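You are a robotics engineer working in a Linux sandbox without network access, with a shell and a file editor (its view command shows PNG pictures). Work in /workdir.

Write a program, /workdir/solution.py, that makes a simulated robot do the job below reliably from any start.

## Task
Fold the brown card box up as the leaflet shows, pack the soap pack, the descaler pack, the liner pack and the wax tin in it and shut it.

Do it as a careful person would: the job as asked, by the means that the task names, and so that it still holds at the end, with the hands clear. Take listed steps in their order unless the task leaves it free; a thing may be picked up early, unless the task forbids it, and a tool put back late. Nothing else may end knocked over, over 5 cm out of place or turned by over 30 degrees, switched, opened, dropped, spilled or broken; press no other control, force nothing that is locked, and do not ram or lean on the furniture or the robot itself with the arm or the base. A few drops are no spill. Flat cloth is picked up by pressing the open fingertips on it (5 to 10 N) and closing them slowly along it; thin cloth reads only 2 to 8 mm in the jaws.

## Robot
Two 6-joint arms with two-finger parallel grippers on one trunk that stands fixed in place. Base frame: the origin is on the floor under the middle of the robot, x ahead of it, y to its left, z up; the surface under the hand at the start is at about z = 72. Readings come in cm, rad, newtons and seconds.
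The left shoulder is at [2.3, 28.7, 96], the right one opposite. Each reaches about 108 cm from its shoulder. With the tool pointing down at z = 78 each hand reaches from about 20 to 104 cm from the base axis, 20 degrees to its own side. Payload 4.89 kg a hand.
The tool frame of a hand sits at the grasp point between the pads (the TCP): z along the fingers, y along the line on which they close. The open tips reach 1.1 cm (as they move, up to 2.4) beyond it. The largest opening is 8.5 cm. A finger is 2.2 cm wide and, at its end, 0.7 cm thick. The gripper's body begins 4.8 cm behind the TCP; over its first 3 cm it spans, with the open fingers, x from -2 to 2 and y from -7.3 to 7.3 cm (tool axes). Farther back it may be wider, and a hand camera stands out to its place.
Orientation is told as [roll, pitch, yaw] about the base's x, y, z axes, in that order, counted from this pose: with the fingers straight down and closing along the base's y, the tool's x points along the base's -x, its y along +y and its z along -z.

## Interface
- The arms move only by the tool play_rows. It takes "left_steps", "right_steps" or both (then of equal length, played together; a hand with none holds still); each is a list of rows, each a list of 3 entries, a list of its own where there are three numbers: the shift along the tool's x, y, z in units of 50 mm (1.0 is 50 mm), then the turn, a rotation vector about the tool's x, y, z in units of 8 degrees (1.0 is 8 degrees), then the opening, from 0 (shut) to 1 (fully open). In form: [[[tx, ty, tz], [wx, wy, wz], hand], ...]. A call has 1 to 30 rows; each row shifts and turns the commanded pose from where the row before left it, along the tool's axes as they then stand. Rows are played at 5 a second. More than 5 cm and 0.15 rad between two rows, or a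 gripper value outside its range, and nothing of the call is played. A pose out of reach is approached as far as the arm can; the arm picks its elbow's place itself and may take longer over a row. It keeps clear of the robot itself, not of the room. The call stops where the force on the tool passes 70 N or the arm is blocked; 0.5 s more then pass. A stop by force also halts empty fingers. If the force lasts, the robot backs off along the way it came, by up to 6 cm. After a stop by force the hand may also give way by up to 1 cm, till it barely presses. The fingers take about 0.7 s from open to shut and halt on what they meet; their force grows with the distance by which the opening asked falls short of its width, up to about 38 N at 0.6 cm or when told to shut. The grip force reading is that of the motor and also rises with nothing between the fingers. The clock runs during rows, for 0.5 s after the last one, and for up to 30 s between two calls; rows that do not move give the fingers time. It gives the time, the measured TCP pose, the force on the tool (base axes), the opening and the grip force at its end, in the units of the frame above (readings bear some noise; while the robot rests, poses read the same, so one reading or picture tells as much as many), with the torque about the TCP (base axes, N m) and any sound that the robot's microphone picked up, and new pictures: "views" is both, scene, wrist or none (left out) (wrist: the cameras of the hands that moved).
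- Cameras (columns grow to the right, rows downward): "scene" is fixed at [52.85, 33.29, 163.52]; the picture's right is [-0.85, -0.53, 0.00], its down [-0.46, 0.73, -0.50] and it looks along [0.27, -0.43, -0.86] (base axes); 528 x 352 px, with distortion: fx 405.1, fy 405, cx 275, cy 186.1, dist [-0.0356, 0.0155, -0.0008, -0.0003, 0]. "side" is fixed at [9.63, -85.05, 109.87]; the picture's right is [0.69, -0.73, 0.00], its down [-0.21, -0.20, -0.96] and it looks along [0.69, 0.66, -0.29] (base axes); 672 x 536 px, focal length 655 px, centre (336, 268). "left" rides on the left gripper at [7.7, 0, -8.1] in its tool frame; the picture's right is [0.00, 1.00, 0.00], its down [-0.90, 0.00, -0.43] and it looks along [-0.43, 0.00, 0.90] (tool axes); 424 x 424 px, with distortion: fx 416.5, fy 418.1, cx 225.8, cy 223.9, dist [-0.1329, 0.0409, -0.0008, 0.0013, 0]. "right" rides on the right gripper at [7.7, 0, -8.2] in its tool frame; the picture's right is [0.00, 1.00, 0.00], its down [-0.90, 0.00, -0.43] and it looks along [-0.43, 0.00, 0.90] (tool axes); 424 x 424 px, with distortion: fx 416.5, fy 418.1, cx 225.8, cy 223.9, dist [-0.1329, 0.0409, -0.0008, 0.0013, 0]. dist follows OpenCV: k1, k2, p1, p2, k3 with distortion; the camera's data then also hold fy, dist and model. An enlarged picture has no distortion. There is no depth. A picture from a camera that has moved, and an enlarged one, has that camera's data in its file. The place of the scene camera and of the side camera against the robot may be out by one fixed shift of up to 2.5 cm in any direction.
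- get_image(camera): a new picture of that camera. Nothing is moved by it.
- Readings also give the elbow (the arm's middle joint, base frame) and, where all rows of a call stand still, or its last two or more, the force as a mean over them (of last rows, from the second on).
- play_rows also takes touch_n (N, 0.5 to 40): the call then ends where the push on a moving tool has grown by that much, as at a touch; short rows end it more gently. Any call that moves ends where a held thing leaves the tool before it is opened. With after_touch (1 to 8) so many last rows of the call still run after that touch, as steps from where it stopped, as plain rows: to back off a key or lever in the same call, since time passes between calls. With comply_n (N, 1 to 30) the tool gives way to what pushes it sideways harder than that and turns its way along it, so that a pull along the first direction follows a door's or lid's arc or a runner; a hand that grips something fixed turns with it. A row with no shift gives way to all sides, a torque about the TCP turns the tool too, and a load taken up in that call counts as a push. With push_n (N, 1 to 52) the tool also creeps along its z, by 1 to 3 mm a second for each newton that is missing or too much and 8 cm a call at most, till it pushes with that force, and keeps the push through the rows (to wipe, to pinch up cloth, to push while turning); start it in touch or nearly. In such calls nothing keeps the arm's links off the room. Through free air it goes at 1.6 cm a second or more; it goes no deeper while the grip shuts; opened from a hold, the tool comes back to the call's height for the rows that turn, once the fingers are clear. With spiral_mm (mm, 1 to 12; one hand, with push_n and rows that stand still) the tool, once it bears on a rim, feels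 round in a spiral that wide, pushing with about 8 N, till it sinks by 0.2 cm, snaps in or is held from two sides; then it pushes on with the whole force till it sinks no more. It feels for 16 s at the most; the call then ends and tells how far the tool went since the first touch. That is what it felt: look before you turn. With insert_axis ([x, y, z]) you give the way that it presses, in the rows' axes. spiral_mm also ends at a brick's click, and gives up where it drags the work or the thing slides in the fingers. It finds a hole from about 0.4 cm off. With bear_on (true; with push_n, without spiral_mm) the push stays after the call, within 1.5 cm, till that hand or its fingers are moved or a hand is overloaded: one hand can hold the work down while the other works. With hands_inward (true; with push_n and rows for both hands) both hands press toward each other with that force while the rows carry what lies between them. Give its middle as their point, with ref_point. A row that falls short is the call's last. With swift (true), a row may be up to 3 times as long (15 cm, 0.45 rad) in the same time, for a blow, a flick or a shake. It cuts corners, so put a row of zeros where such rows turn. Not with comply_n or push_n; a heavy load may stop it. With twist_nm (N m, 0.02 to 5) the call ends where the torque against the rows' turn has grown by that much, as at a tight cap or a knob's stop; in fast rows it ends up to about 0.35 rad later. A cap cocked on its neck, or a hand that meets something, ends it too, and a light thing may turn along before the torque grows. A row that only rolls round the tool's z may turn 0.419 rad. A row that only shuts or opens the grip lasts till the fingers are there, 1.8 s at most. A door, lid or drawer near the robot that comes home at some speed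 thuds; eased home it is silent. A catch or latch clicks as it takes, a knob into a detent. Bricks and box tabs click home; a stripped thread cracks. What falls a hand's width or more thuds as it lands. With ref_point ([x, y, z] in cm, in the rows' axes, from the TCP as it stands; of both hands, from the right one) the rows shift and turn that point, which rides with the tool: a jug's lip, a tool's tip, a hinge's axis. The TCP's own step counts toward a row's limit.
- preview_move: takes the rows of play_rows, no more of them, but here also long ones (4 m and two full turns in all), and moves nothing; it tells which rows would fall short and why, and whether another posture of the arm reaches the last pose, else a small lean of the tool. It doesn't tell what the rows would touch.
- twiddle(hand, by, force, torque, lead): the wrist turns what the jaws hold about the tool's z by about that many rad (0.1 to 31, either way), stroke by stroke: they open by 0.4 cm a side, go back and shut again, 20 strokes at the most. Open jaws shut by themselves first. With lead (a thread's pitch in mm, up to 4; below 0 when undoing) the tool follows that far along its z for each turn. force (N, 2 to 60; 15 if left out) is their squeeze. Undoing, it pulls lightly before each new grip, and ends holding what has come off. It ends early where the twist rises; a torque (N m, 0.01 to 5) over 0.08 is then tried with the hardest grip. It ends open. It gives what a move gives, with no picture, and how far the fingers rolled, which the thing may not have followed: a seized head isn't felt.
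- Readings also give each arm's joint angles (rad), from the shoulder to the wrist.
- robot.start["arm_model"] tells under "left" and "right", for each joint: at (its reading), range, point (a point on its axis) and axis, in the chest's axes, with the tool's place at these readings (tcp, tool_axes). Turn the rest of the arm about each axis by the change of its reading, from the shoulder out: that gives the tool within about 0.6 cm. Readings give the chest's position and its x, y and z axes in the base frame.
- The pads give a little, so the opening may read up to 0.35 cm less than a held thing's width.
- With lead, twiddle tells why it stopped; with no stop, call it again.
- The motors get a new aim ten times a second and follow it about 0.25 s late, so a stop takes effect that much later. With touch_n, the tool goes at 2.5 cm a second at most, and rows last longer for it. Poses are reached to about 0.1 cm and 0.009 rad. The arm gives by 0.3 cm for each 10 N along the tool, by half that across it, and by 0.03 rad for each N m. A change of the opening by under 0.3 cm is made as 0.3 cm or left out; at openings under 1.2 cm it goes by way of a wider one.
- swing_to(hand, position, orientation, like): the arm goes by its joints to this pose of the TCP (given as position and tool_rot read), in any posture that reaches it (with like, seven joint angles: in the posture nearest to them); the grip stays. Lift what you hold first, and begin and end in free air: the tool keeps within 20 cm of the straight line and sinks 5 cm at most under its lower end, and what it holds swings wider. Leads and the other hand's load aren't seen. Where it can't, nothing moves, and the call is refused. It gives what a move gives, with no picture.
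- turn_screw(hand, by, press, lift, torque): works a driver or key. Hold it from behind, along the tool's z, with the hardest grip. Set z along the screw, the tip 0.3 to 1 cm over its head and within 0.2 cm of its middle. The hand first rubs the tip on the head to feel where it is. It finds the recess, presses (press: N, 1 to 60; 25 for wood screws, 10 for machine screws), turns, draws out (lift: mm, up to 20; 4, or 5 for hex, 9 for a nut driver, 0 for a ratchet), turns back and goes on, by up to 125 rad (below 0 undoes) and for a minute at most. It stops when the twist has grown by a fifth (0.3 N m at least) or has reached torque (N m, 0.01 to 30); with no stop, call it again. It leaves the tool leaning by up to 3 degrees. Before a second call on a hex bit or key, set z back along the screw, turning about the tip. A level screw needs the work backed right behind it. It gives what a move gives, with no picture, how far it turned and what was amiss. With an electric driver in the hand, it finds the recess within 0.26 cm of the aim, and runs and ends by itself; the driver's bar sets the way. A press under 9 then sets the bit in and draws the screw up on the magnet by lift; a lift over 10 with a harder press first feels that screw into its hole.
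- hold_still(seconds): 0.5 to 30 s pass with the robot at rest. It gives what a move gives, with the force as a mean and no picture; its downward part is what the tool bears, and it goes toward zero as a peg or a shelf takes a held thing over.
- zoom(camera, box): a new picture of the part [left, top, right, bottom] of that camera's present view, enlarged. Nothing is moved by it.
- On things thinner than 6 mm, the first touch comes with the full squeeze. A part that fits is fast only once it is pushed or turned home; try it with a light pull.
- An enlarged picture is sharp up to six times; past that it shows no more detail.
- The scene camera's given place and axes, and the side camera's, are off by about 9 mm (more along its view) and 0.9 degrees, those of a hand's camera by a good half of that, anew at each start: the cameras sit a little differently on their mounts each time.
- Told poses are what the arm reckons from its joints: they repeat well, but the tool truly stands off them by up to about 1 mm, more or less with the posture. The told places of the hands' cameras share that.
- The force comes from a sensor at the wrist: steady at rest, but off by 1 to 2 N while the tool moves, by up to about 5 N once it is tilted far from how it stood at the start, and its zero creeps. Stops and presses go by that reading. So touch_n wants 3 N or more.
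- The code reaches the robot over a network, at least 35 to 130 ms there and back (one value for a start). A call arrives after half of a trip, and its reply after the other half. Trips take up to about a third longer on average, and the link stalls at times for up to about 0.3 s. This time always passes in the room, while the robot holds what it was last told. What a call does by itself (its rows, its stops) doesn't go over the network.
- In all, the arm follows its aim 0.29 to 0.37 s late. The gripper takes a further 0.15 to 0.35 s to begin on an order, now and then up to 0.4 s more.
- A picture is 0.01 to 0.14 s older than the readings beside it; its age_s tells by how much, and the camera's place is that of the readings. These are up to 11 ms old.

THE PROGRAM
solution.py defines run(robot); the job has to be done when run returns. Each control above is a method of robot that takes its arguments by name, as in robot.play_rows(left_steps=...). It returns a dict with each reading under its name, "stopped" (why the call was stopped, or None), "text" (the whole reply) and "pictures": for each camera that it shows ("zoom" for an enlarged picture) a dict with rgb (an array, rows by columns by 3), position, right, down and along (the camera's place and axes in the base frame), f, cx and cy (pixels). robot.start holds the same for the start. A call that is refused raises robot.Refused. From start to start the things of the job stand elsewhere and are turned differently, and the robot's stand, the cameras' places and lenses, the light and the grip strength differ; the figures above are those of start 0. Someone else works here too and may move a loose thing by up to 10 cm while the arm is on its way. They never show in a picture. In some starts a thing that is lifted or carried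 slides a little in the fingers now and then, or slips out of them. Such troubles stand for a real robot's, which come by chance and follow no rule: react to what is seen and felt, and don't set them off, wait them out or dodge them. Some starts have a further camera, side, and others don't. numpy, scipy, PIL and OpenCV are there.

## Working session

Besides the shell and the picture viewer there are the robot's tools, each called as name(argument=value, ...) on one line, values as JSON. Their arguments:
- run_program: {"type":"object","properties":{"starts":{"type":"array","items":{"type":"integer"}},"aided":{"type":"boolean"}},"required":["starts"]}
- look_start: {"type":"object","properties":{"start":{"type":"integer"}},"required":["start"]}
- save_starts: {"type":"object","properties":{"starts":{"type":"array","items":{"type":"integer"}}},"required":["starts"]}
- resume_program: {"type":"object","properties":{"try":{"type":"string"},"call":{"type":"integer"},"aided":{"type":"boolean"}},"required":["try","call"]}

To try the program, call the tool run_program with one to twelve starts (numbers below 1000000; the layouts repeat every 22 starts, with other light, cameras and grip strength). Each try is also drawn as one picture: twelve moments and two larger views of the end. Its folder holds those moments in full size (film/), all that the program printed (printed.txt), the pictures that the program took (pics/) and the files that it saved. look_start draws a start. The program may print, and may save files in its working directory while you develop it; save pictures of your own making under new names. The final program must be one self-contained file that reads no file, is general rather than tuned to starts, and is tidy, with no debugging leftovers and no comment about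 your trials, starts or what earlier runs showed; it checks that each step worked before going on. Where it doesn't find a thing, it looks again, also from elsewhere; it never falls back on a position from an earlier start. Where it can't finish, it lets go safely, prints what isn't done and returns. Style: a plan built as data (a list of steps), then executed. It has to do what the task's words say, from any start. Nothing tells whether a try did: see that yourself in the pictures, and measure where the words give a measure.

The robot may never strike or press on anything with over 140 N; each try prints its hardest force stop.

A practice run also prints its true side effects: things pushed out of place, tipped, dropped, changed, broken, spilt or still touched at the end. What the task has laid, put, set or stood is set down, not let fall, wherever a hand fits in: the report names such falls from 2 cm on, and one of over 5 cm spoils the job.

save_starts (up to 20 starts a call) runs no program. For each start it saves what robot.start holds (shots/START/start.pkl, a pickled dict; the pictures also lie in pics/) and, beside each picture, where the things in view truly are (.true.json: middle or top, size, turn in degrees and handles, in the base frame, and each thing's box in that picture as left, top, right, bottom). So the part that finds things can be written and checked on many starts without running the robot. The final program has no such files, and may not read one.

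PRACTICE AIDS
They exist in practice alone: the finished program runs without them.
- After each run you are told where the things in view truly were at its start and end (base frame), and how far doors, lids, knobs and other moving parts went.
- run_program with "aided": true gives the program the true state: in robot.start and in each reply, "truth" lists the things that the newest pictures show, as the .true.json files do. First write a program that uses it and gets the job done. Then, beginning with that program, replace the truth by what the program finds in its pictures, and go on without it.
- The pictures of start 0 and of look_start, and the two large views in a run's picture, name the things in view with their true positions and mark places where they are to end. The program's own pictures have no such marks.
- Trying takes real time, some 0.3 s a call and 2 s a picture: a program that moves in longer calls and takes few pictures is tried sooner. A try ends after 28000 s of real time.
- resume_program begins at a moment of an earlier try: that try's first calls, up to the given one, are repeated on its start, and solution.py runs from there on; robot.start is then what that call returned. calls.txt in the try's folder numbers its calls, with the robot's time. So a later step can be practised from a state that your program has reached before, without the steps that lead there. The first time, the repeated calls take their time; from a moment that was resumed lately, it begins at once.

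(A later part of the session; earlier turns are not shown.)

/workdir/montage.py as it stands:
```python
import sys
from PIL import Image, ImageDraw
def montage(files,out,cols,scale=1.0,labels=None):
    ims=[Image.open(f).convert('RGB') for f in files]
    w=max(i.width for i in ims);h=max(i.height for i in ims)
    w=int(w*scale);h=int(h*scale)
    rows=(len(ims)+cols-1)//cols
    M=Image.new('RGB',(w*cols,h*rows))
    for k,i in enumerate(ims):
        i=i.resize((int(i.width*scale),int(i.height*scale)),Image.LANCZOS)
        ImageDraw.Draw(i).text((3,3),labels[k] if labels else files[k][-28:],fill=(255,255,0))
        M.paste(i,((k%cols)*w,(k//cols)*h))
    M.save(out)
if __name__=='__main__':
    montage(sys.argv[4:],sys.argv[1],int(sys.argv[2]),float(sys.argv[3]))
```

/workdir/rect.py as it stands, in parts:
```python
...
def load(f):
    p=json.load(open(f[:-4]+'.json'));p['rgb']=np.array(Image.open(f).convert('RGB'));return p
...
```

View /workdir/v/a.png

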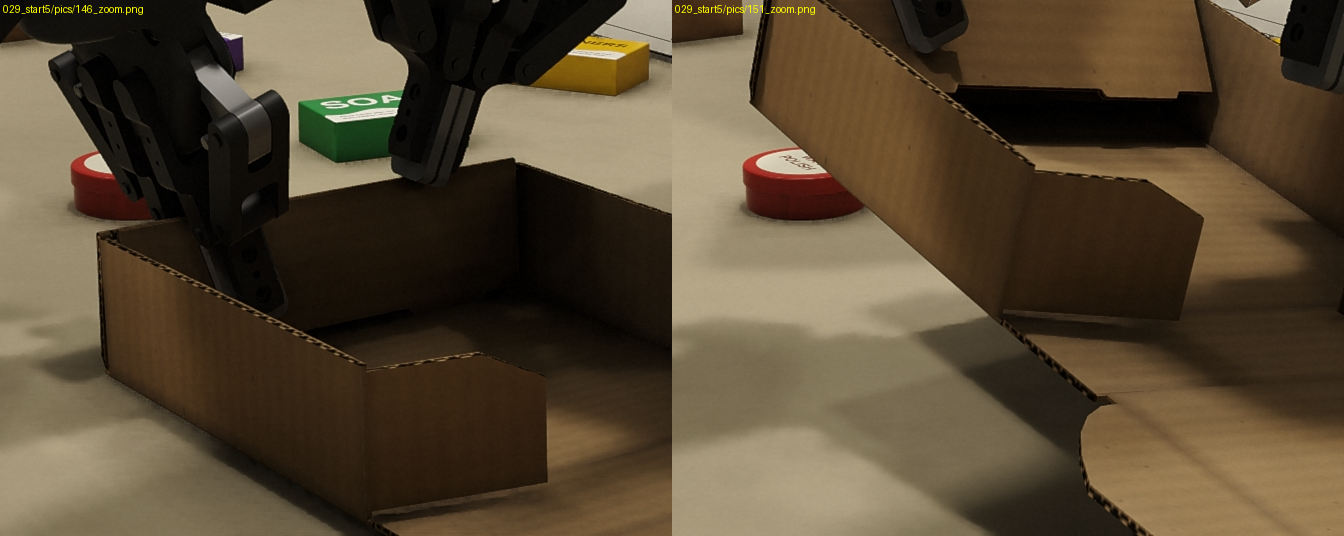

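```bash
cd /workdir; ls; cat lib.py; cat ops.py; cat e1.py
```

```text
b.sh
e1.py
lib.py
montage.py
ops.py
pics
rect.py
runs
shots
solution.py
start0
v
import numpy as np, json, pickle
from scipy.spatial.transform import Rotation as Rot
R0=np.diag([-1.,1.,-1.])
def rz(a): return Rot.from_euler('z',a,degrees=True).as_matrix()
def ry(a): return Rot.from_euler('y',a,degrees=True).as_matrix()
def rx(a): return Rot.from_euler('x',a,degrees=True).as_matrix()
def A(*a): return np.array(a,float)
def unit(v): v=np.asarray(v,float); return v/np.linalg.norm(v)
HANDS=('left','right')
class Bot:
    def __init__(s,robot):
        s.robot=robot; s.r=robot.start; s.cmd={}; s.grip={}; s.T={}; s.n=0
        s.take(s.r)
        for h in HANDS:
            s.cmd[h]=s.pose(h); s.grip[h]=min(1,max(0,s.r[h+'_finger_gap']/8.5))
    def take(s,r):
        if 'left_position' in r: s.r=r
        for t in r.get('truth') or []: s.T[t['name'].replace('brown card box','box').replace('box ','')]=t
        return r
    def pose(s,h):
        return A(*s.r[h+'_position']), Rot.from_euler('xyz',s.r[h+'_tool_rot']).as_matrix()@R0
    def force(s,h): return A(*s.r[h+'_force'])
    def call(s,name,**k):
        s.n+=1
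        return s.take(getattr(s.robot,name)(**k))
    def move(s,left=None,right=None,step=3.0,ang=0.14,views='none',**kw):
        """each: list of (p,R,grip) or (p,R,grip,nrows); None keeps"""
        ways={h:w for h,w in (('left',left),('right',right)) if w is not None}
        for h in ways:
            if isinstance(ways[h],tuple): ways[h]=[ways[h]]
        n=max(len(w) for w in ways.values())
        cur={h:(s.cmd[h][0],s.cmd[h][1],s.grip[h]) for h in ways}
        seq={h:[cur[h]] for h in ways}
        for i in range(n):
            tg={};m=1
            for h,w in ways.items():
                t=w[i] if i<len(w) else (None,None,None)
                t3=tuple(cur[h][j] if (j>=len(t) or t[j] is None) else t[j] for j in range(3))
                tg[h]=(np.asarray(t3[0],float),t3[1],t3[2])
                m=max(m,int(np.ceil(np.linalg.norm(tg[h][0]-cur[h][0])/step-1e-6)),int(np.ceil(Rot.from_matrix(cur[h][1].T@tg[h][1]).magnitude()/ang-1e-6)),t[3] if len(t)>3 else 1)
            for h in ways:
                p0,Ra,g0=cur[h];p1,Rb,g1=tg[h];w=Rot.from_matrix(Ra.T@Rb).as_rotvec()
                for j in range(1,m+1):
                    seq[h].append((p0+(p1-p0)*j/m,Ra@Rot.from_rotvec(w*j/m).as_matrix(),g1))
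                cur[h]=tg[h]
        N=len(next(iter(seq.values())))-1
        for a in range(0,N,30):
            b=min(N,a+30);args={}
            for h in ways:
                rows=[]
                for j in range(a,b):
                    p0,Ra,_=seq[h][j];p1,Rb,g=seq[h][j+1]
                    rows.append([(Ra.T@(p1-p0)/5).tolist(),(Rot.from_matrix(Ra.T@Rb).as_rotvec()/np.radians(8)).tolist(),float(g)])
                args[h+'_steps']=rows
            r=s.call('play_rows',views=views if b==N else 'none',**args,**kw)
            for h in ways:
                s.cmd[h]=seq[h][b][:2]; s.grip[h]=seq[h][b][2]
            with open('log.txt','a') as f:
                f.write(f'{s.n} t={r["time"]} '+' | '.join(f'{h[0]} cmd={np.round(s.cmd[h][0],2)} e={np.round(s.pose(h)[0]-s.cmd[h][0],2)} re={np.round(Rot.from_matrix(s.pose(h)[1]@s.cmd[h][1].T).as_rotvec(),3)} F={r[h+"_force"]}' for h in HANDS)+' '+str([l for l in r['text'].split('\n') if not l.startswith(('left','right','time','chest'))])+'\n')
            extra=[l for l in r['text'].split('\n') if not l.startswith(('left','right','time','chest','stopped'))]
            if extra: print('  NOTE',s.n,str(extra)[:200])
            if r['stopped'] or 'push_n' in kw or 'comply_n' in kw:
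                for h in ways: s.cmd[h]=s.pose(h)
            if r['stopped']:
                if 'held thing left' in r['stopped'] and not kw.get('touch_n'):
                    import re
                    k=a+int(re.search(r'row (\d+)',r['stopped']).group(1))
                    rest={h:[(q[0],q[1],q[2]) for q in seq[h][min(k+1,N):]] for h in ways}
                    return s.move(**rest,step=step,ang=ang,views=views,**kw)
                print('  stopped:',r['stopped'][11:70]); break
        return r
    def sync(s,*hands):
        for h in hands or HANDS:
            p,R=s.pose(h)
            if np.linalg.norm(p-s.cmd[h][0])>0.13:
                print('  sync',h,np.round(p-s.cmd[h][0],2)); s.cmd[h]=(p,s.cmd[h][1])
    def show(s,tag=''):
        o=f'[{s.n}] {tag} t={s.r["time"]:.0f}'
        for h in HANDS:
            p,R=s.pose(h)
            o+=f' | {h[0]} p={np.round(p,2)} e={np.round(p-s.cmd[h][0],2)} F={s.r[h+"_force"]} g={s.r[h+"_finger_gap"]}'
        print(o)
    def angles(s):
        print('   ',{k:round(t['now']) for k,t in s.T.items() if 'now' in t}, s.T['box']['centre'],s.T['box']['yaw'],s.T['box']['tilt'])
def project(pic,P):
    P=np.asarray(P,float)-A(*pic['position'])
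    z=P@A(*pic['along']);x=P@A(*pic['right'])/z;y=P@A(*pic['down'])/z
    if pic.get('dist') is not None:
        k1,k2,p1,p2,k3=pic['dist'];r2=x*x+y*y;q=1+r2*(k1+r2*(k2+r2*k3))
        x,y=x*q+2*p1*x*y+p2*(r2+2*x*x),y*q+p1*(r2+2*y*y)+2*p2*x*y
    return np.stack([pic['cx']+pic['f']*x,pic['cy']+pic.get('fy',pic['f'])*y],-1)
def zoom_at(b,cam,P,half):
    pic=b.robot.start['pictures'][cam] if cam in b.robot.start.get('pictures',{}) else b.cams.setdefault(cam,None) or b.call('get_image',camera=cam)['pictures'][cam]
    b.cams[cam]=pic
    q=project(pic,P);d=(A(*P)-A(*pic['position']))@A(*pic['along']);h=half*pic['f']/d
    H,W=pic['rgb'].shape[:2]
    return b.call('zoom',camera=cam,box=[max(0,q[0]-h),max(0,q[1]-h*H/W),min(W,q[0]+h),min(H,q[1]+h*H/W)])
Bot.cams={}
def frame(z,x):
    z=unit(z);x=np.asarray(x,float);x=unit(x-z*(x@z));return np.stack([x,np.cross(z,x),z],1)
def tipz(g): return float(np.interp(g,[0,.25,.5,.75,1],[2.4,2.35,2.15,1.75,1.1]))
class Box:
    def __init__(s,c,yaw): s.c=A(c[0],c[1],72.0);s.yaw=yaw;s.B=rz(yaw)
    def P(s,u,v,z): return s.c+s.B@A(u,v,z)
    def inv(s,p): return s.B.T@(p-s.c)
    def tip(s,p,Rb,g=0,off=(0,0,0),n=1):
        """pose that puts the tip point (+off in tool axes) at box point p; Rb tool axes in box frame"""
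        R=s.B@Rb
        return (s.P(*p)-R@(A(0,0,tipz(g))+A(*off)),R,g,n)
def truth_box(b):
    return Box(b.T['box']['centre'],b.T['box']['yaw'])
def look(b,*cams):
    for c in cams or ('side',): b.call('get_image',camera=c)
def st(b,X,tag='',hands=None):
    o=f'[{b.n}] {tag}'
    for h in hands or getattr(b,'watch',HANDS):
        p,R=b.pose(h);g=b.r[h+'_finger_gap']
        o+=f' |{h[0]} {np.round(X.inv(p+R[:,2]*tipz(g/8.5)),1)} F{np.round(X.B.T@b.force(h)).astype(int)} g={g}'
    new={k:t['now'] for k,t in b.T.items() if 'now' in t}
    old=getattr(b,'old',{});b.old=new
    o+=' '+' '.join(f'{"".join(w[0] for w in k.split())}={t:.0f}' for k,t in sorted(new.items()) if abs(t-old.get(k,0))>0.9)
    print(o,np.round(X.inv(A(*b.T['box']['centre'])),1),b.T['box']['yaw'],b.T['box']['tilt'])
np.set_printoptions(suppress=True)
def mf(b,X,h): return X.B.T@A(*b.r[h+'_mean force'])
def sind(a): return np.sin(np.radians(a))
def cosd(a): return np.cos(np.radians(a))
STILL=(None,None,None,3)
def tilt(dirv,deg,cam=1):
    """fingers leaning so that the wrist lies toward dirv (box frame); camera below (1) or above (-1)"""
    d=unit([dirv[0],dirv[1],0]);return frame(-d*sind(deg)-A(0,0,cosd(deg)),d*cam)
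def rise(b,X,*hands,z=14):
    w={}
    for h in hands:
        p,R=b.cmd[h];w[h]=(A(p[0],p[1],max(p[2],72+z+2.4)),R,None)
    b.move(**w)
def other(h): return 'left' if h=='right' else 'right'
def hold(b,X,h,u,v,dirv,deg=25,depth=1.5,zfrom=12,cam=1):
    R=tilt(dirv,deg,cam);z0=.3+1.1*sind(deg)
    b.move(**{h:[X.tip((u,v,zfrom),R),X.tip((u,v,z0+.6),R),STILL]});b.sync(h)
    b.move(**{h:X.tip((u,v,z0-depth),R)},step=.4)
def seen(b):
    b.call('get_image',camera='left');b.call('get_image',camera='right')
def over_side(b,X,h,s,v,xdir,P=None):
    if P is None:
        d,P=edge_frame(X,(s,0),v,xdir)
        b.move(**{h:[P(11,12),P(11,3.5),STILL]});b.sync(h);w=[]
    else: w=[P(13,1),P(11.3,2)]
    w+=[P(8.4+4*cosd(c),.15+4*sind(c)) for c in np.linspace(90,140,6)]+[P(4.7,2),P(4.6,1.1),STILL]
    b.move(**{h:w},step=.6,views='wrist');st(b,X,'over')
    b.move(**{h:[P(5.5,3),P(10,5.5),P(12,12)]},step=1.5,views='wrist');st(b,X,'rel')
def ear(b,X,h,s,e,xdir,amax=148):
    R=frame([0,0,-1],xdir)
    P=lambda a,z=2.2,r=4.2:X.tip((s*(8.4-r*sind(a)),e*(8.02+r*cosd(a)),z),R,0)
    b.move(**{h:[P(-85,12),P(-85),STILL]});b.sync(h)
    b.move(**{h:[P(a) for a in np.linspace(-70,amax-20,14)]+[STILL]},step=1.2,views='wrist');st(b,X,'ear')
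    b.move(**{h:[P(a) for a in np.linspace(amax-35,40,5)]+[P(40,12)]},step=2,views='wrist');st(b,X,'rel')
def edge_frame(X,d,w,xdir):
    d=A(d[0],d[1],0);lat=A(abs(d[1]),abs(d[0]),0)*w
    R=frame([0,0,-1],xdir);off=(0,-.65*np.sign(R[:,1]@d),0)
    return d,lambda r,z,n=1,e=1:X.tip(lat+d*r+A(0,0,z),R,0,A(*off)*e,n)
def lift_edge(b,X,h,d,w,H,L,xdir,N=22,zfrom=12):
    o=other(h);d,P=edge_frame(X,d,w,xdir);E=H+L
    b.move(**{h:[P(E+1,zfrom),P(E+1,1),STILL]});b.sync(h)
    b.move(**{h:P(E+.8,-.15)},step=.4)
    r=E-.9;p0=b.cmd[o][0];out=X.B@d
    b.move(**{h:[P(r,-.15,5),STILL],o:[(p0+.4*out,None,None)]},step=.4)
    for i in range(3):
        e=N-mf(b,X,h)@d
        if abs(e)<2.5: break
        r-=e/25*.7;p0=p0+out*e/25*.5
        b.move(**{h:[P(r,-.15,2),STILL],o:[(p0+.4*out,None,None)]},step=.4)
    ov=E-.1-r
    w=[P(H+(L-.1)*cosd(a)-ov*(cosd(a)+.25*sind(a)),L*sind(a)-.8*(sind(a)-.25*cosd(a))*min(1,a/15)) for a in range(5,66,5)]
    b.move(**{h:w[:4]},step=.6,views='wrist');st(b,X,'up')
    b.move(**{h:w[4:8]},step=.6,views='wrist');st(b,X,'up')
    b.move(**{h:w[8:],o:[(p0,None,None)]*5},step=.6,views='wrist');st(b,X,'up')
    b.move(**{h:[P(H+.6*L,L+.4),P(E+.8,L-1),P(E+.8,1.0)]},step=1.2,views='wrist');st(b,X,'rel')
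    return P
def crease_front(b,X,h,xdir):
    P=lift_edge(b,X,h,(0,-1),0,13.6,4.9,xdir)
    H=13.5
    b.move(**{h:[P(H+4.5,1),P(H+2.9,1.9),P(H+.35,3.2)]},step=.6,views='wrist');st(b,X,'90')
    b.move(**{h:[P(H+3.3*cosd(c),.5+3.2*sind(c)) for c in np.linspace(90,135,4)]},step=.6,views='wrist');st(b,X,'135')
    b.move(**{h:[P(H+3.3*cosd(c),.5+3.2*sind(c)) for c in np.linspace(145,160,3)]+[STILL]},step=.6,views='wrist');st(b,X,'180')
    zoom_at(b,'side',X.P(0,-8,4),12)
    b.move(**{h:[P(H-3,3),P(H-1,6.5),P(H+3,9)]},step=1.5,views='wrist');st(b,X,'rel')
    zoom_at(b,'side',X.P(0,-8,4),12)
def crimp(b,X,h,xdir):
    def G(Bv,Bz,t,gap,n=1,cmd=None):
        R=frame([0,sind(t),-cosd(t)],xdir);sy=np.sign(R[1,1])
        p,Rw,g,n=X.tip((0,Bv,Bz),R,gap/8.5,(0,-sy*gap/2,0),n)
        return p,Rw,(gap if cmd is None else cmd)/8.5,n
    b.move(**{h:[G(-17,6,35,8.5),G(-16,.9,35,8.5),STILL]});b.sync(h)
    b.move(**{h:[G(-15,.4,35,8.5),G(-13.4,.4,35,8.5),STILL]},step=.4,views='wrist');st(b,X,'touch')
    for a in (10,20,35):
        b.move(**{h:[G(-8.4-4.9*cosd(a),.3+4.4*sind(a)-.02*a,35+a/4,8.5)]},step=.4,views='wrist');st(b,X,f'lift {a}')
    b.move(**{h:[G(-10.3,2.6,48,8.5),G(-8.2,3.2,54,8.5)]},step=.4,views='wrist');st(b,X,'up')
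    zoom_at(b,'side',X.P(0,-8,4),12)
    b.move(**{h:[G(-8.2,3.2,54,8.5-4*k/8,1) for k in range(1,9)]+[STILL]},views='wrist');st(b,X,'shut to 5.3')
    def W(psi):
        k=(90+psi)/2;Aa=A(-8.4+.65*sind(k)+3*cosd(psi)+.15*sind(psi),5.05+.65*cosd(k)-3*sind(psi)+.15*cosd(psi))
        zB=3-psi/90;d=Aa-A(-8.55,zB);return G(-8.4,zB,np.degrees(np.arctan2(d[1],d[0])),np.linalg.norm(d),2)
    for a in (0,30,60):
        b.move(**{h:[W(a+k) for k in (7.5,15,22.5,30)]+[STILL]},views='wrist');st(b,X,f'psi {a+30}');print(b.r[h+'_gripper_force'])
        zoom_at(b,'side',X.P(0,-8,4),12)
    b.move(**{h:[G(-8.55,2,0,.95,6,0)]},views='wrist');st(b,X,'pinch')
    b.move(**{h:[G(-8.55,2,0,.95,6,4),G(-8.55,12,0,.95,1,4)]},views='wrist');st(b,X,'rel')
    zoom_at(b,'side',X.P(0,-8,4),12)
def run(robot):
    b=Bot(robot);seen(b);X=truth_box(b);b.watch=['left','right'];b.grip['left']=0;b.grip['right']=0
    G=lambda u,z,t,gap,n=1:(*X.tip((u,-8.1,z),frame([sind(t),0,-cosd(t)],[1,0,0]),0)[:2],gap/8.5,n)
    b.move(left=[G(0,2.2,0,1.4,5),G(3,1.8,-20,1.4),STILL],step=.6,views='wrist');st(b,X,'tilted')
    rise(b,X,'right',z=8)
    R=frame([sind(20),0,-cosd(20)],[0,1,0])
    Q=lambda z,v=-7.9,n=1:X.tip((-4,v,z+.65*sind(20)),R,0,n=n)
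    b.move(right=[Q(9,2),Q(8),Q(6.2),STILL]);b.sync('right')
    for z in (5.2,4.8,4.4,4,3.6,3.2):
        b.move(right=[Q(z,n=2),STILL],views='wrist');st(b,X,f'z {z}')
    zoom_at(b,'side',X.P(0,-8,4),12)
    b.move(left=[G(3,1.8,-20,0,6)],views='wrist');st(b,X,'pinch')
    b.move(right=[Q(9),Q(12,5)],views='wrist');st(b,X,'up')
    b.move(left=[G(3,1.8,-20,3,5),G(3,12,-20,3)],views='wrist');st(b,X,'rel')
    zoom_at(b,'side',X.P(0,-8,4),12)
```

```bash
cd /workdir; ls runs | tail -40; sed -n '/^def run/,$p' runs/026_start5/solution.py
```

```text
003_start0
004_start0
005_start0
006_start5
007_start5
008_start5
009_start5
010_start5
011_start5
012_start5
013_start5
014_start5
015_start5
016_start5
017_start5
018_start5
019_start5
020_start5
021_start5
022_start5
023_start5
024_start5
025_start5
026_start5
027_start5
028_start5
029_start5
def run(robot):
    b=Bot(robot);seen(b);X=truth_box(b);b.watch=['right']
    hold(b,X,'left',-6,-3,(-.5,-1),deg=32,depth=1.2)
    over_side(b,X,'right',1,0,[0,1,0])
    rise(b,X,'left');seen(b);X=truth_box(b)
    hold(b,X,'left',4,-3,(0,-1),deg=32,depth=2.2)
    P=lift_edge(b,X,'right',(-1,0),-3,8.4,5.1,[0,1,0])
    over_side(b,X,'right',-1,-3,[0,1,0],P)
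    rise(b,X,'left');seen(b);X=truth_box(b)
    hold(b,X,'left',0,-6,(0,-1),depth=1)
    ear(b,X,'right',1,1,[0,1,0])
    ear(b,X,'right',-1,1,[0,1,0])
    rise(b,X,'left','right');seen(b);X=truth_box(b);b.watch=['left']
    b.move(left=X.tip((8,-13,14),frame([0,0,-1],[0,-1,0]),0))
    hold(b,X,'right',0,11,(0,1),depth=1)
    ear(b,X,'left',1,-1,[0,-1,0])
    ear(b,X,'left',-1,-1,[0,-1,0])
    rise(b,X,'left','right');seen(b);X=truth_box(b)
    b.move(left=X.tip((0,-19,14),frame([0,0,-1],[1,0,0]),0))
    hold(b,X,'right',0,5,(0,1),deg=25,depth=2)
    crease_front(b,X,'left',[1,0,0])
    crimp(b,X,'left',[1,0,0])
    rise(b,X,'right');seen(b)
```

View /workdir/start0/pics/000_scene.png

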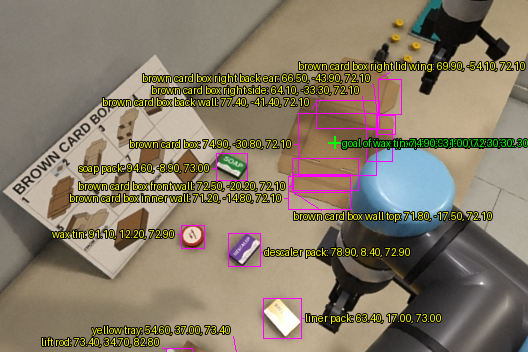

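```bash
cd /workdir; ls v | head -50; ls runs/029_start5 runs/029_start5/pics; cat runs/029_start5/printed.txt | tail -30; cat runs/026_start5/printed.txt | tail -50; python3 -c "
import json;d=json.load(open('shots/5/pics/000_scene.true.json'))
for t in d['things']: print(t)"
```

```text
a.png
b.png
t0.png
t1.png
t10.png
t11.png
t12.png
t13.png
t14.png
t15.png
t16.png
t17.png
t18.png
t19.png
t2.png
t20.png
t21.png
t3.png
t4.png
t5.png
t6.png
t7.png
t8.png
t9.png
runs/029_start5:
calls.txt
film
film.png
log.txt
pics
printed.txt
solution.py

runs/029_start5/pics:
132_left.json
132_left.png
133_left.json
133_left.png
134_right.json
134_right.png
135_left.json
135_left.png
139_right.json
139_right.png
140_right.json
140_right.png
141_right.json
141_right.png
142_right.json
142_right.png
143_right.json
143_right.png
144_right.json
144_right.png
145_side.json
145_side.png
146_zoom.json
146_zoom.png
147_left.json
147_left.png
149_right.json
149_right.png
150_left.json
150_left.png
151_zoom.json
151_zoom.png
[3] tilted |l [ 3.  -8.   1.5] F[-2  3  2] g=1.44 |r [0.1 5.  0.7] F[ 3  1 43] g=0.0 fw=90 iw=122 lbe=74 ls=88 rbe=75 rfe=90 rs=88 wt=53 [0.  0.  0.1] -179.0 0
  sync right [-0.25  0.08 -0.92]
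[6] z 5.2 |l [ 3.  -8.2  1.5] F[-3 -2  0] g=1.48 |r [-3.8 -7.9  5.5] F[11  7 27] g=0.0 bw=-2 iw=114 lfe=90 wt=58 [-0.  -0.3  0.3] -180.0 1
[7] z 4.8 |l [ 3.  -8.2  1.5] F[-2 -3  1] g=1.48 |r [-3.8 -7.9  5.3] F[10  7 33] g=0.0 iw=102 wt=72 [-0.1 -0.4  0.3] -179.0 1
[8] z 4.4 |l [ 3.  -8.2  1.5] F[-3 -3  1] g=1.48 |r [-3.9 -7.9  5.3] F[12  7 41] g=0.0  [-0.1 -0.4  0.3] -179.0 1
[9] z 4 |l [ 3.  -8.2  1.5] F[-2 -3  1] g=1.44 |r [-4.  -7.9  5.3] F[12  7 50] g=0.0  [-0.2 -0.4  0.2] -179.0 0
[10] z 3.6 |l [ 3.  -8.2  1.5] F[-3 -3  1] g=1.48 |r [-4.  -8.   5.3] F[14  8 59] g=0.0  [-0.3 -0.4  0.2] -179.0 0
[11] z 3.2 |l [ 3.  -8.3  1.5] F[-3 -3  1] g=1.48 |r [-4.1 -8.   5.3] F[13  9 67] g=0.0  [-0.4 -0.4  0.2] -179.0 0
[14] pinch |l [ 3.  -8.3  1.5] F[-2 -4  1] g=1.44 |r [-4.1 -8.   5.3] F[12  9 67] g=0.0  [-0.4 -0.5  0.2] -179.0 0
[15] up |l [ 3.  -8.2  1.5] F[ 0 -2  4] g=0.97 |r [-4.   4.9 11.3] F[0 0 1] g=0.0 iw=111 wt=69 [-0.4 -0.1  0.2] -179.0 0
[16] rel |l [ 3.1 -8.2 11.8] F[0 0 1] g=3.04 |r [-4.   4.9 11.3] F[0 0 1] g=0.0 bw=2 fw=86 iw=92 wt=46 [ 0.1 -1.7  6.5] -178.0 15
[6] over |r [ 5.2 -0.   1.6] F[ 3  1 12] g=0.0 rbe=-69 rfe=-69 rs=159 [-0.1 -0.   0.1] 180.0 0
[7] rel |r [12.6  0.  12. ] F[ 0  0 -1] g=0.0 rbe=-32 rfe=-32 rs=84 [-0.1 -0.   0.1] 180.0 0
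[16] up |r [-13.6  -3.    1.9] F[-19  -2   2] g=0.0 ls=24 [-0.1  0.1  0.1] 180.0 0
[17] up |r [-12.7  -3.1   3.4] F[-14   0   6] g=0.0 ls=44 [-0.1  0.1  0.1] 180.0 0
[18] up |r [-11.   -3.1   4.5] F[-8  0  9] g=0.0 ls=69 [-0.1  0.1  0.1] 180.0 0
[19] rel |r [-14.9  -3.1   0.9] F[0 0 0] g=0.0 ls=32 [-0.1  0.1  0.1] 180.0 0
[21] over |r [-5.3 -3.1  1.7] F[-1  1 12] g=0.0 lbe=-71 lfe=-71 ls=159 [-0.1  0.1  0.1] -180.0 0
[22] rel |r [-12.7  -3.1  11.9] F[0 0 0] g=0.0 lbe=-33 lfe=-33 ls=83 [-0.1  0.1  0.1] -180.0 0
[29] ear |r [5.1 5.5 2.2] F[-1  0  0] g=0.0 rbe=143 rs=82 [0.  0.1 0.1] -180.0 0
[30] rel |r [ 5.6 11.2 12. ] F[ 0  0 -1] g=0.0 rbe=75 [0.  0.1 0.1] -180.0 0
  sync right [ 0.04  0.04 -0.19]
[32] ear |r [-5.   5.5  2.3] F[1 0 0] g=0.0 lbe=142 ls=82 [0.  0.1 0.1] -180.0 0
[33] rel |r [-5.7 11.3 12.1] F[ 0  0 -1] g=0.0 lbe=74 [0.  0.1 0.1] -180.0 0
[41] ear |l [ 5.1 -5.5  2.3] F[-1 -1  0] g=0.0 rfe=143 [0.  0.  0.1] -180.0 0
[42] rel |l [  5.7 -11.3  12. ] F[0 0 0] g=0.0 rfe=75 rs=80 [0.  0.  0.1] -180.0 0
[44] ear |l [-5.  -5.4  2.2] F[0 0 0] g=0.0 lfe=142 [0.  0.  0.1] -180.0 0
[45] rel |l [ -5.7 -11.3  12.1] F[0 0 0] g=0.0 lfe=74 ls=80 [0.  0.  0.1] -180.0 0
[55] up |l [ -0.1 -18.7   1.6] F[  0 -22   5] g=0.0 iw=10 wt=9 [-0.2  0.1  0.1] -180.0 0
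[56] up |l [ -0.1 -17.9   3.1] F[  1 -20  11] g=0.0 iw=27 wt=14 [-0.2  0.1  0.1] -180.0 0
[57] up |l [ -0.1 -16.    4.4] F[  2 -10  16] g=0.0 iw=64 wt=5 [-0.2  0.1  0.1] -180.0 0
[58] rel |l [ -0.  -19.9   1. ] F[0 0 0] g=0.0 iw=29 wt=1 [-0.2  0.1  0.1] -180.0 0
[59] 90 |l [ -0.  -14.6   3.2] F[ 0 -4  1] g=0.0 fw=10 iw=79 [-0.2  0.1  0.1] -180.0 0
[60] 135 |l [ -0.1 -11.9   2.8] F[ 0 -4  2] g=0.0 fw=8 iw=126 lfe=75 wt=11 [-0.3  0.1  0.1] -180.0 0
[61] 180 |l [ -0.1 -11.1   1.7] F[ 0 -3  2] g=0.0 fw=2 iw=149 lfe=80 rfe=80 wt=10 [-0.3  0.1  0.1] -180.0 0
[64] rel |l [ -0.  -17.2   8.9] F[0 0 0] g=0.0 fw=3 iw=79 lfe=74 rfe=75 wt=1 [-0.3  0.1  0.1] -180.0 0
[67] touch |l [ -0.  -10.1   2.8] F[-1 -5 -3] g=8.53 fw=7 [-0.3  0.1  0.1] -179.0 0
[68] lift 10 |l [ -0.  -10.    3.4] F[-1 -6 -3] g=8.55 fw=12 [-0.3  0.1  0.1] -179.0 0
[69] lift 20 |l [-0.  -9.8  4. ] F[-1 -5 -4] g=8.53 fw=18 [-0.3  0.1  0.1] -179.0 0
[70] lift 35 |l [-0.  -9.4  5. ] F[-1 -4 -4] g=8.53 fw=28 [-0.3  0.1  0.1] -179.0 0
[71] up |l [-0.  -5.9  6.6] F[-2 -5 -3] g=8.53 fw=88 iw=78 lfe=92 ls=76 rfe=89 rs=77 [-0.3  0.1  0.1] -179.0 0
[73] shut to 5.3 |l [-0.  -6.9  5. ] F[-1 -4  0] g=4.56 fw=91 iw=76 lfe=95 rfe=92 [-0.3  0.2  0.1] -179.0 0
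[74] psi 30 |l [-0.1 -6.6  4.6] F[ 6 -4 26] g=3.88 iw=94 ls=80 rs=79 wt=4 [-0.3  0.2  0.1] -179.0 0
9.1
[76] psi 60 |l [-0.1 -7.   3.7] F[ 4 -1 24] g=2.8 fw=90 iw=113 lfe=90 ls=83 rfe=90 rs=83 wt=16 [-0.4  0.2  0.1] -179.0 0
14.8
[78] psi 90 |l [-0.1 -7.6  2.6] F[ 1  5 12] g=1.6 iw=122 ls=87 rs=87 wt=40 [-0.4  0.1  0.1] -179.0 0
20.1
[80] pinch |l [-0.1 -7.9  2.4] F[-2  2  7] g=0.92 ls=88 rs=88 wt=57 [-0.4  0.1  0.1] -179.0 0
[81] rel |l [ 0.  -8.1 12.2] F[0 0 0] g=4.0 fw=50 iw=80 lfe=82 ls=83 rfe=83 rs=84 wt=28 [-0.4  0.1  0.1] -179.0 0
{'name': 'brown card box', 'centre': [74.7, -9.5, 72.1], 'size': [17.3, 16.8, 0.3], 'yaw': 164.0, 'tilt': 0, 'foot_top_z': [72.0, 72.3], 'box': [283, 113, 372, 185]}
{'name': 'soap pack', 'centre': [77.5, 20.5, 73.0], 'size': [6.8, 4.5, 2.0], 'yaw': -8.0, 'tilt': 0, 'foot_top_z': [72.0, 74.0], 'box': [241, 210, 275, 243]}
{'name': 'brown card box inside', 'top': [74.7, -9.6, 72.3], 'size': [14.6, 13.1], 'yaw': 164.0}
{'name': 'descaler pack', 'centre': [76.7, 40.3, 72.9], 'size': [6.6, 4.2, 1.9], 'yaw': 112.0, 'tilt': 0, 'foot_top_z': [72.0, 73.9], 'box': [198, 281, 225, 315]}
{'name': 'liner pack', 'centre': [92.8, 26.4, 73.0], 'size': [7.0, 4.4, 2.0], 'yaw': -61.0, 'tilt': 0, 'foot_top_z': [72.0, 74.0], 'box': [181, 200, 204, 230]}
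{'name': 'wax tin', 'centre': [63.1, 17.7, 72.9], 'size': [5.4, 5.4, 1.9], 'yaw': -90.0, 'tilt': 0, 'foot_top_z': [72.0, 73.9], 'box': [304, 234, 328, 259]}
{'name': 'brown card box right side', 'centre': [64.0, -6.5, 72.1], 'moves': 'turns', 'axis': [0.27, 0.96, 0.0], 'pivot': [66.4, -7.1, 72.1], 'now': 0.0, 'shut_open': [90.0, 0.0], 'box': [329, 150, 385, 197]}
{'name': 'brown card box right back ear', 'centre': [61.1, -16.9, 72.1], 'handles': [[61.0, -19.0, 72.1]], 'moves': 'turns', 'axis': [-0.96, 0.27, 0.0], 'pivot': [61.8, -14.2, 72.1], 'now': 0.0, 'shut_open': [90.0, 0.0], 'box': [372, 140, 395, 160]}
{'name': 'brown card box right front ear', 'centre': [67.0, 4.1, 72.1], 'handles': [[68.0, 6.2, 72.1]], 'moves': 'turns', 'axis': [0.96, -0.27, 0.0], 'pivot': [66.2, 1.3, 72.1], 'now': -0.0, 'shut_open': [90.0, 0.0], 'box': [314, 185, 343, 209]}
{'name': 'lift rod', 'centre': [73.5, 54.7, 82.8], 'size': [1.2, 1.2, 20.0], 'yaw': -90.0, 'tilt': 2, 'foot_top_z': [72.8, 92.8], 'box': [153, 345, 181, 363]}
{'name': 'brown card box back wall', 'centre': [71.8, -20.0, 72.1], 'moves': 'turns', 'axis': [-0.96, 0.27, 0.0], 'pivot': [72.5, -17.6, 72.1], 'now': -0.0, 'shut_open': [90.0, 0.0], 'box': [326, 104, 384, 149]}
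{'name': 'brown card box right lid wing', 'centre': [59.2, -27.5, 72.1], 'handles': [[57.5, -28.2, 72.1]], 'moves': 'turns', 'axis': [0.27, 0.96, 0.0], 'pivot': [61.1, -27.7, 72.1], 'now': 0.0, 'shut_open': [90.0, 0.0], 'box': [384, 115, 424, 140]}
{'name': 'yellow tray', 'centre': [54.6, 57.0, 73.4], 'size': [19.0, 20.5, 2.8], 'yaw': -90.0, 'tilt': 0, 'foot_top_z': [72.0, 74.8], 'box': [225, 357, 265, 375]}
{'name': 'brown card box front wall', 'centre': [77.7, 1.0, 72.1], 'moves': 'turns', 'axis': [0.96, -0.27, 0.0], 'pivot': [77.0, -1.4, 72.1], 'now': -0.0, 'shut_open': [90.0, 0.0], 'box': [269, 145, 329, 197]}
{'name': 'brown card box wall top', 'centre': [78.4, 3.7, 72.1], 'moves': 'turns', 'axis': [0.96, -0.27, 0.0], 'pivot': [78.3, 3.3, 72.1], 'now': -0.0, 'shut_open': [90.0, 0.0], 'box': [268, 156, 314, 197]}
{'name': 'brown card box lid', 'centre': [69.0, -29.9, 72.1], 'moves': 'turns', 'axis': [-0.96, 0.27, 0.0], 'pivot': [71.1, -22.3, 72.1], 'now': 0.0, 'shut_open': [90.0, 0.0], 'box': [339, 78, 413, 138]}
```

```bash
cd /workdir; ls pics; ls runs/002* runs/001* runs/003*/pics | head -60; python3 montage.py v/a.png 2 1 runs/029_start5/pics/146_zoom.png runs/029_start5/pics/144_right.png
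```

```text
runs/003_start0/pics:
000_left.json
000_left.png
000_right.json
000_right.png
000_scene.json
000_scene.png
000_side.json
000_side.png
001_zoom.json
001_zoom.png
002_zoom.json
002_zoom.png
003_zoom.json
003_zoom.png
004_zoom.json
004_zoom.png
005_zoom.json
005_zoom.png
006_zoom.json
006_zoom.pngls: cannot access 'runs/002*': No such file or directory
ls: cannot access 'runs/001*': No such file or directory
```

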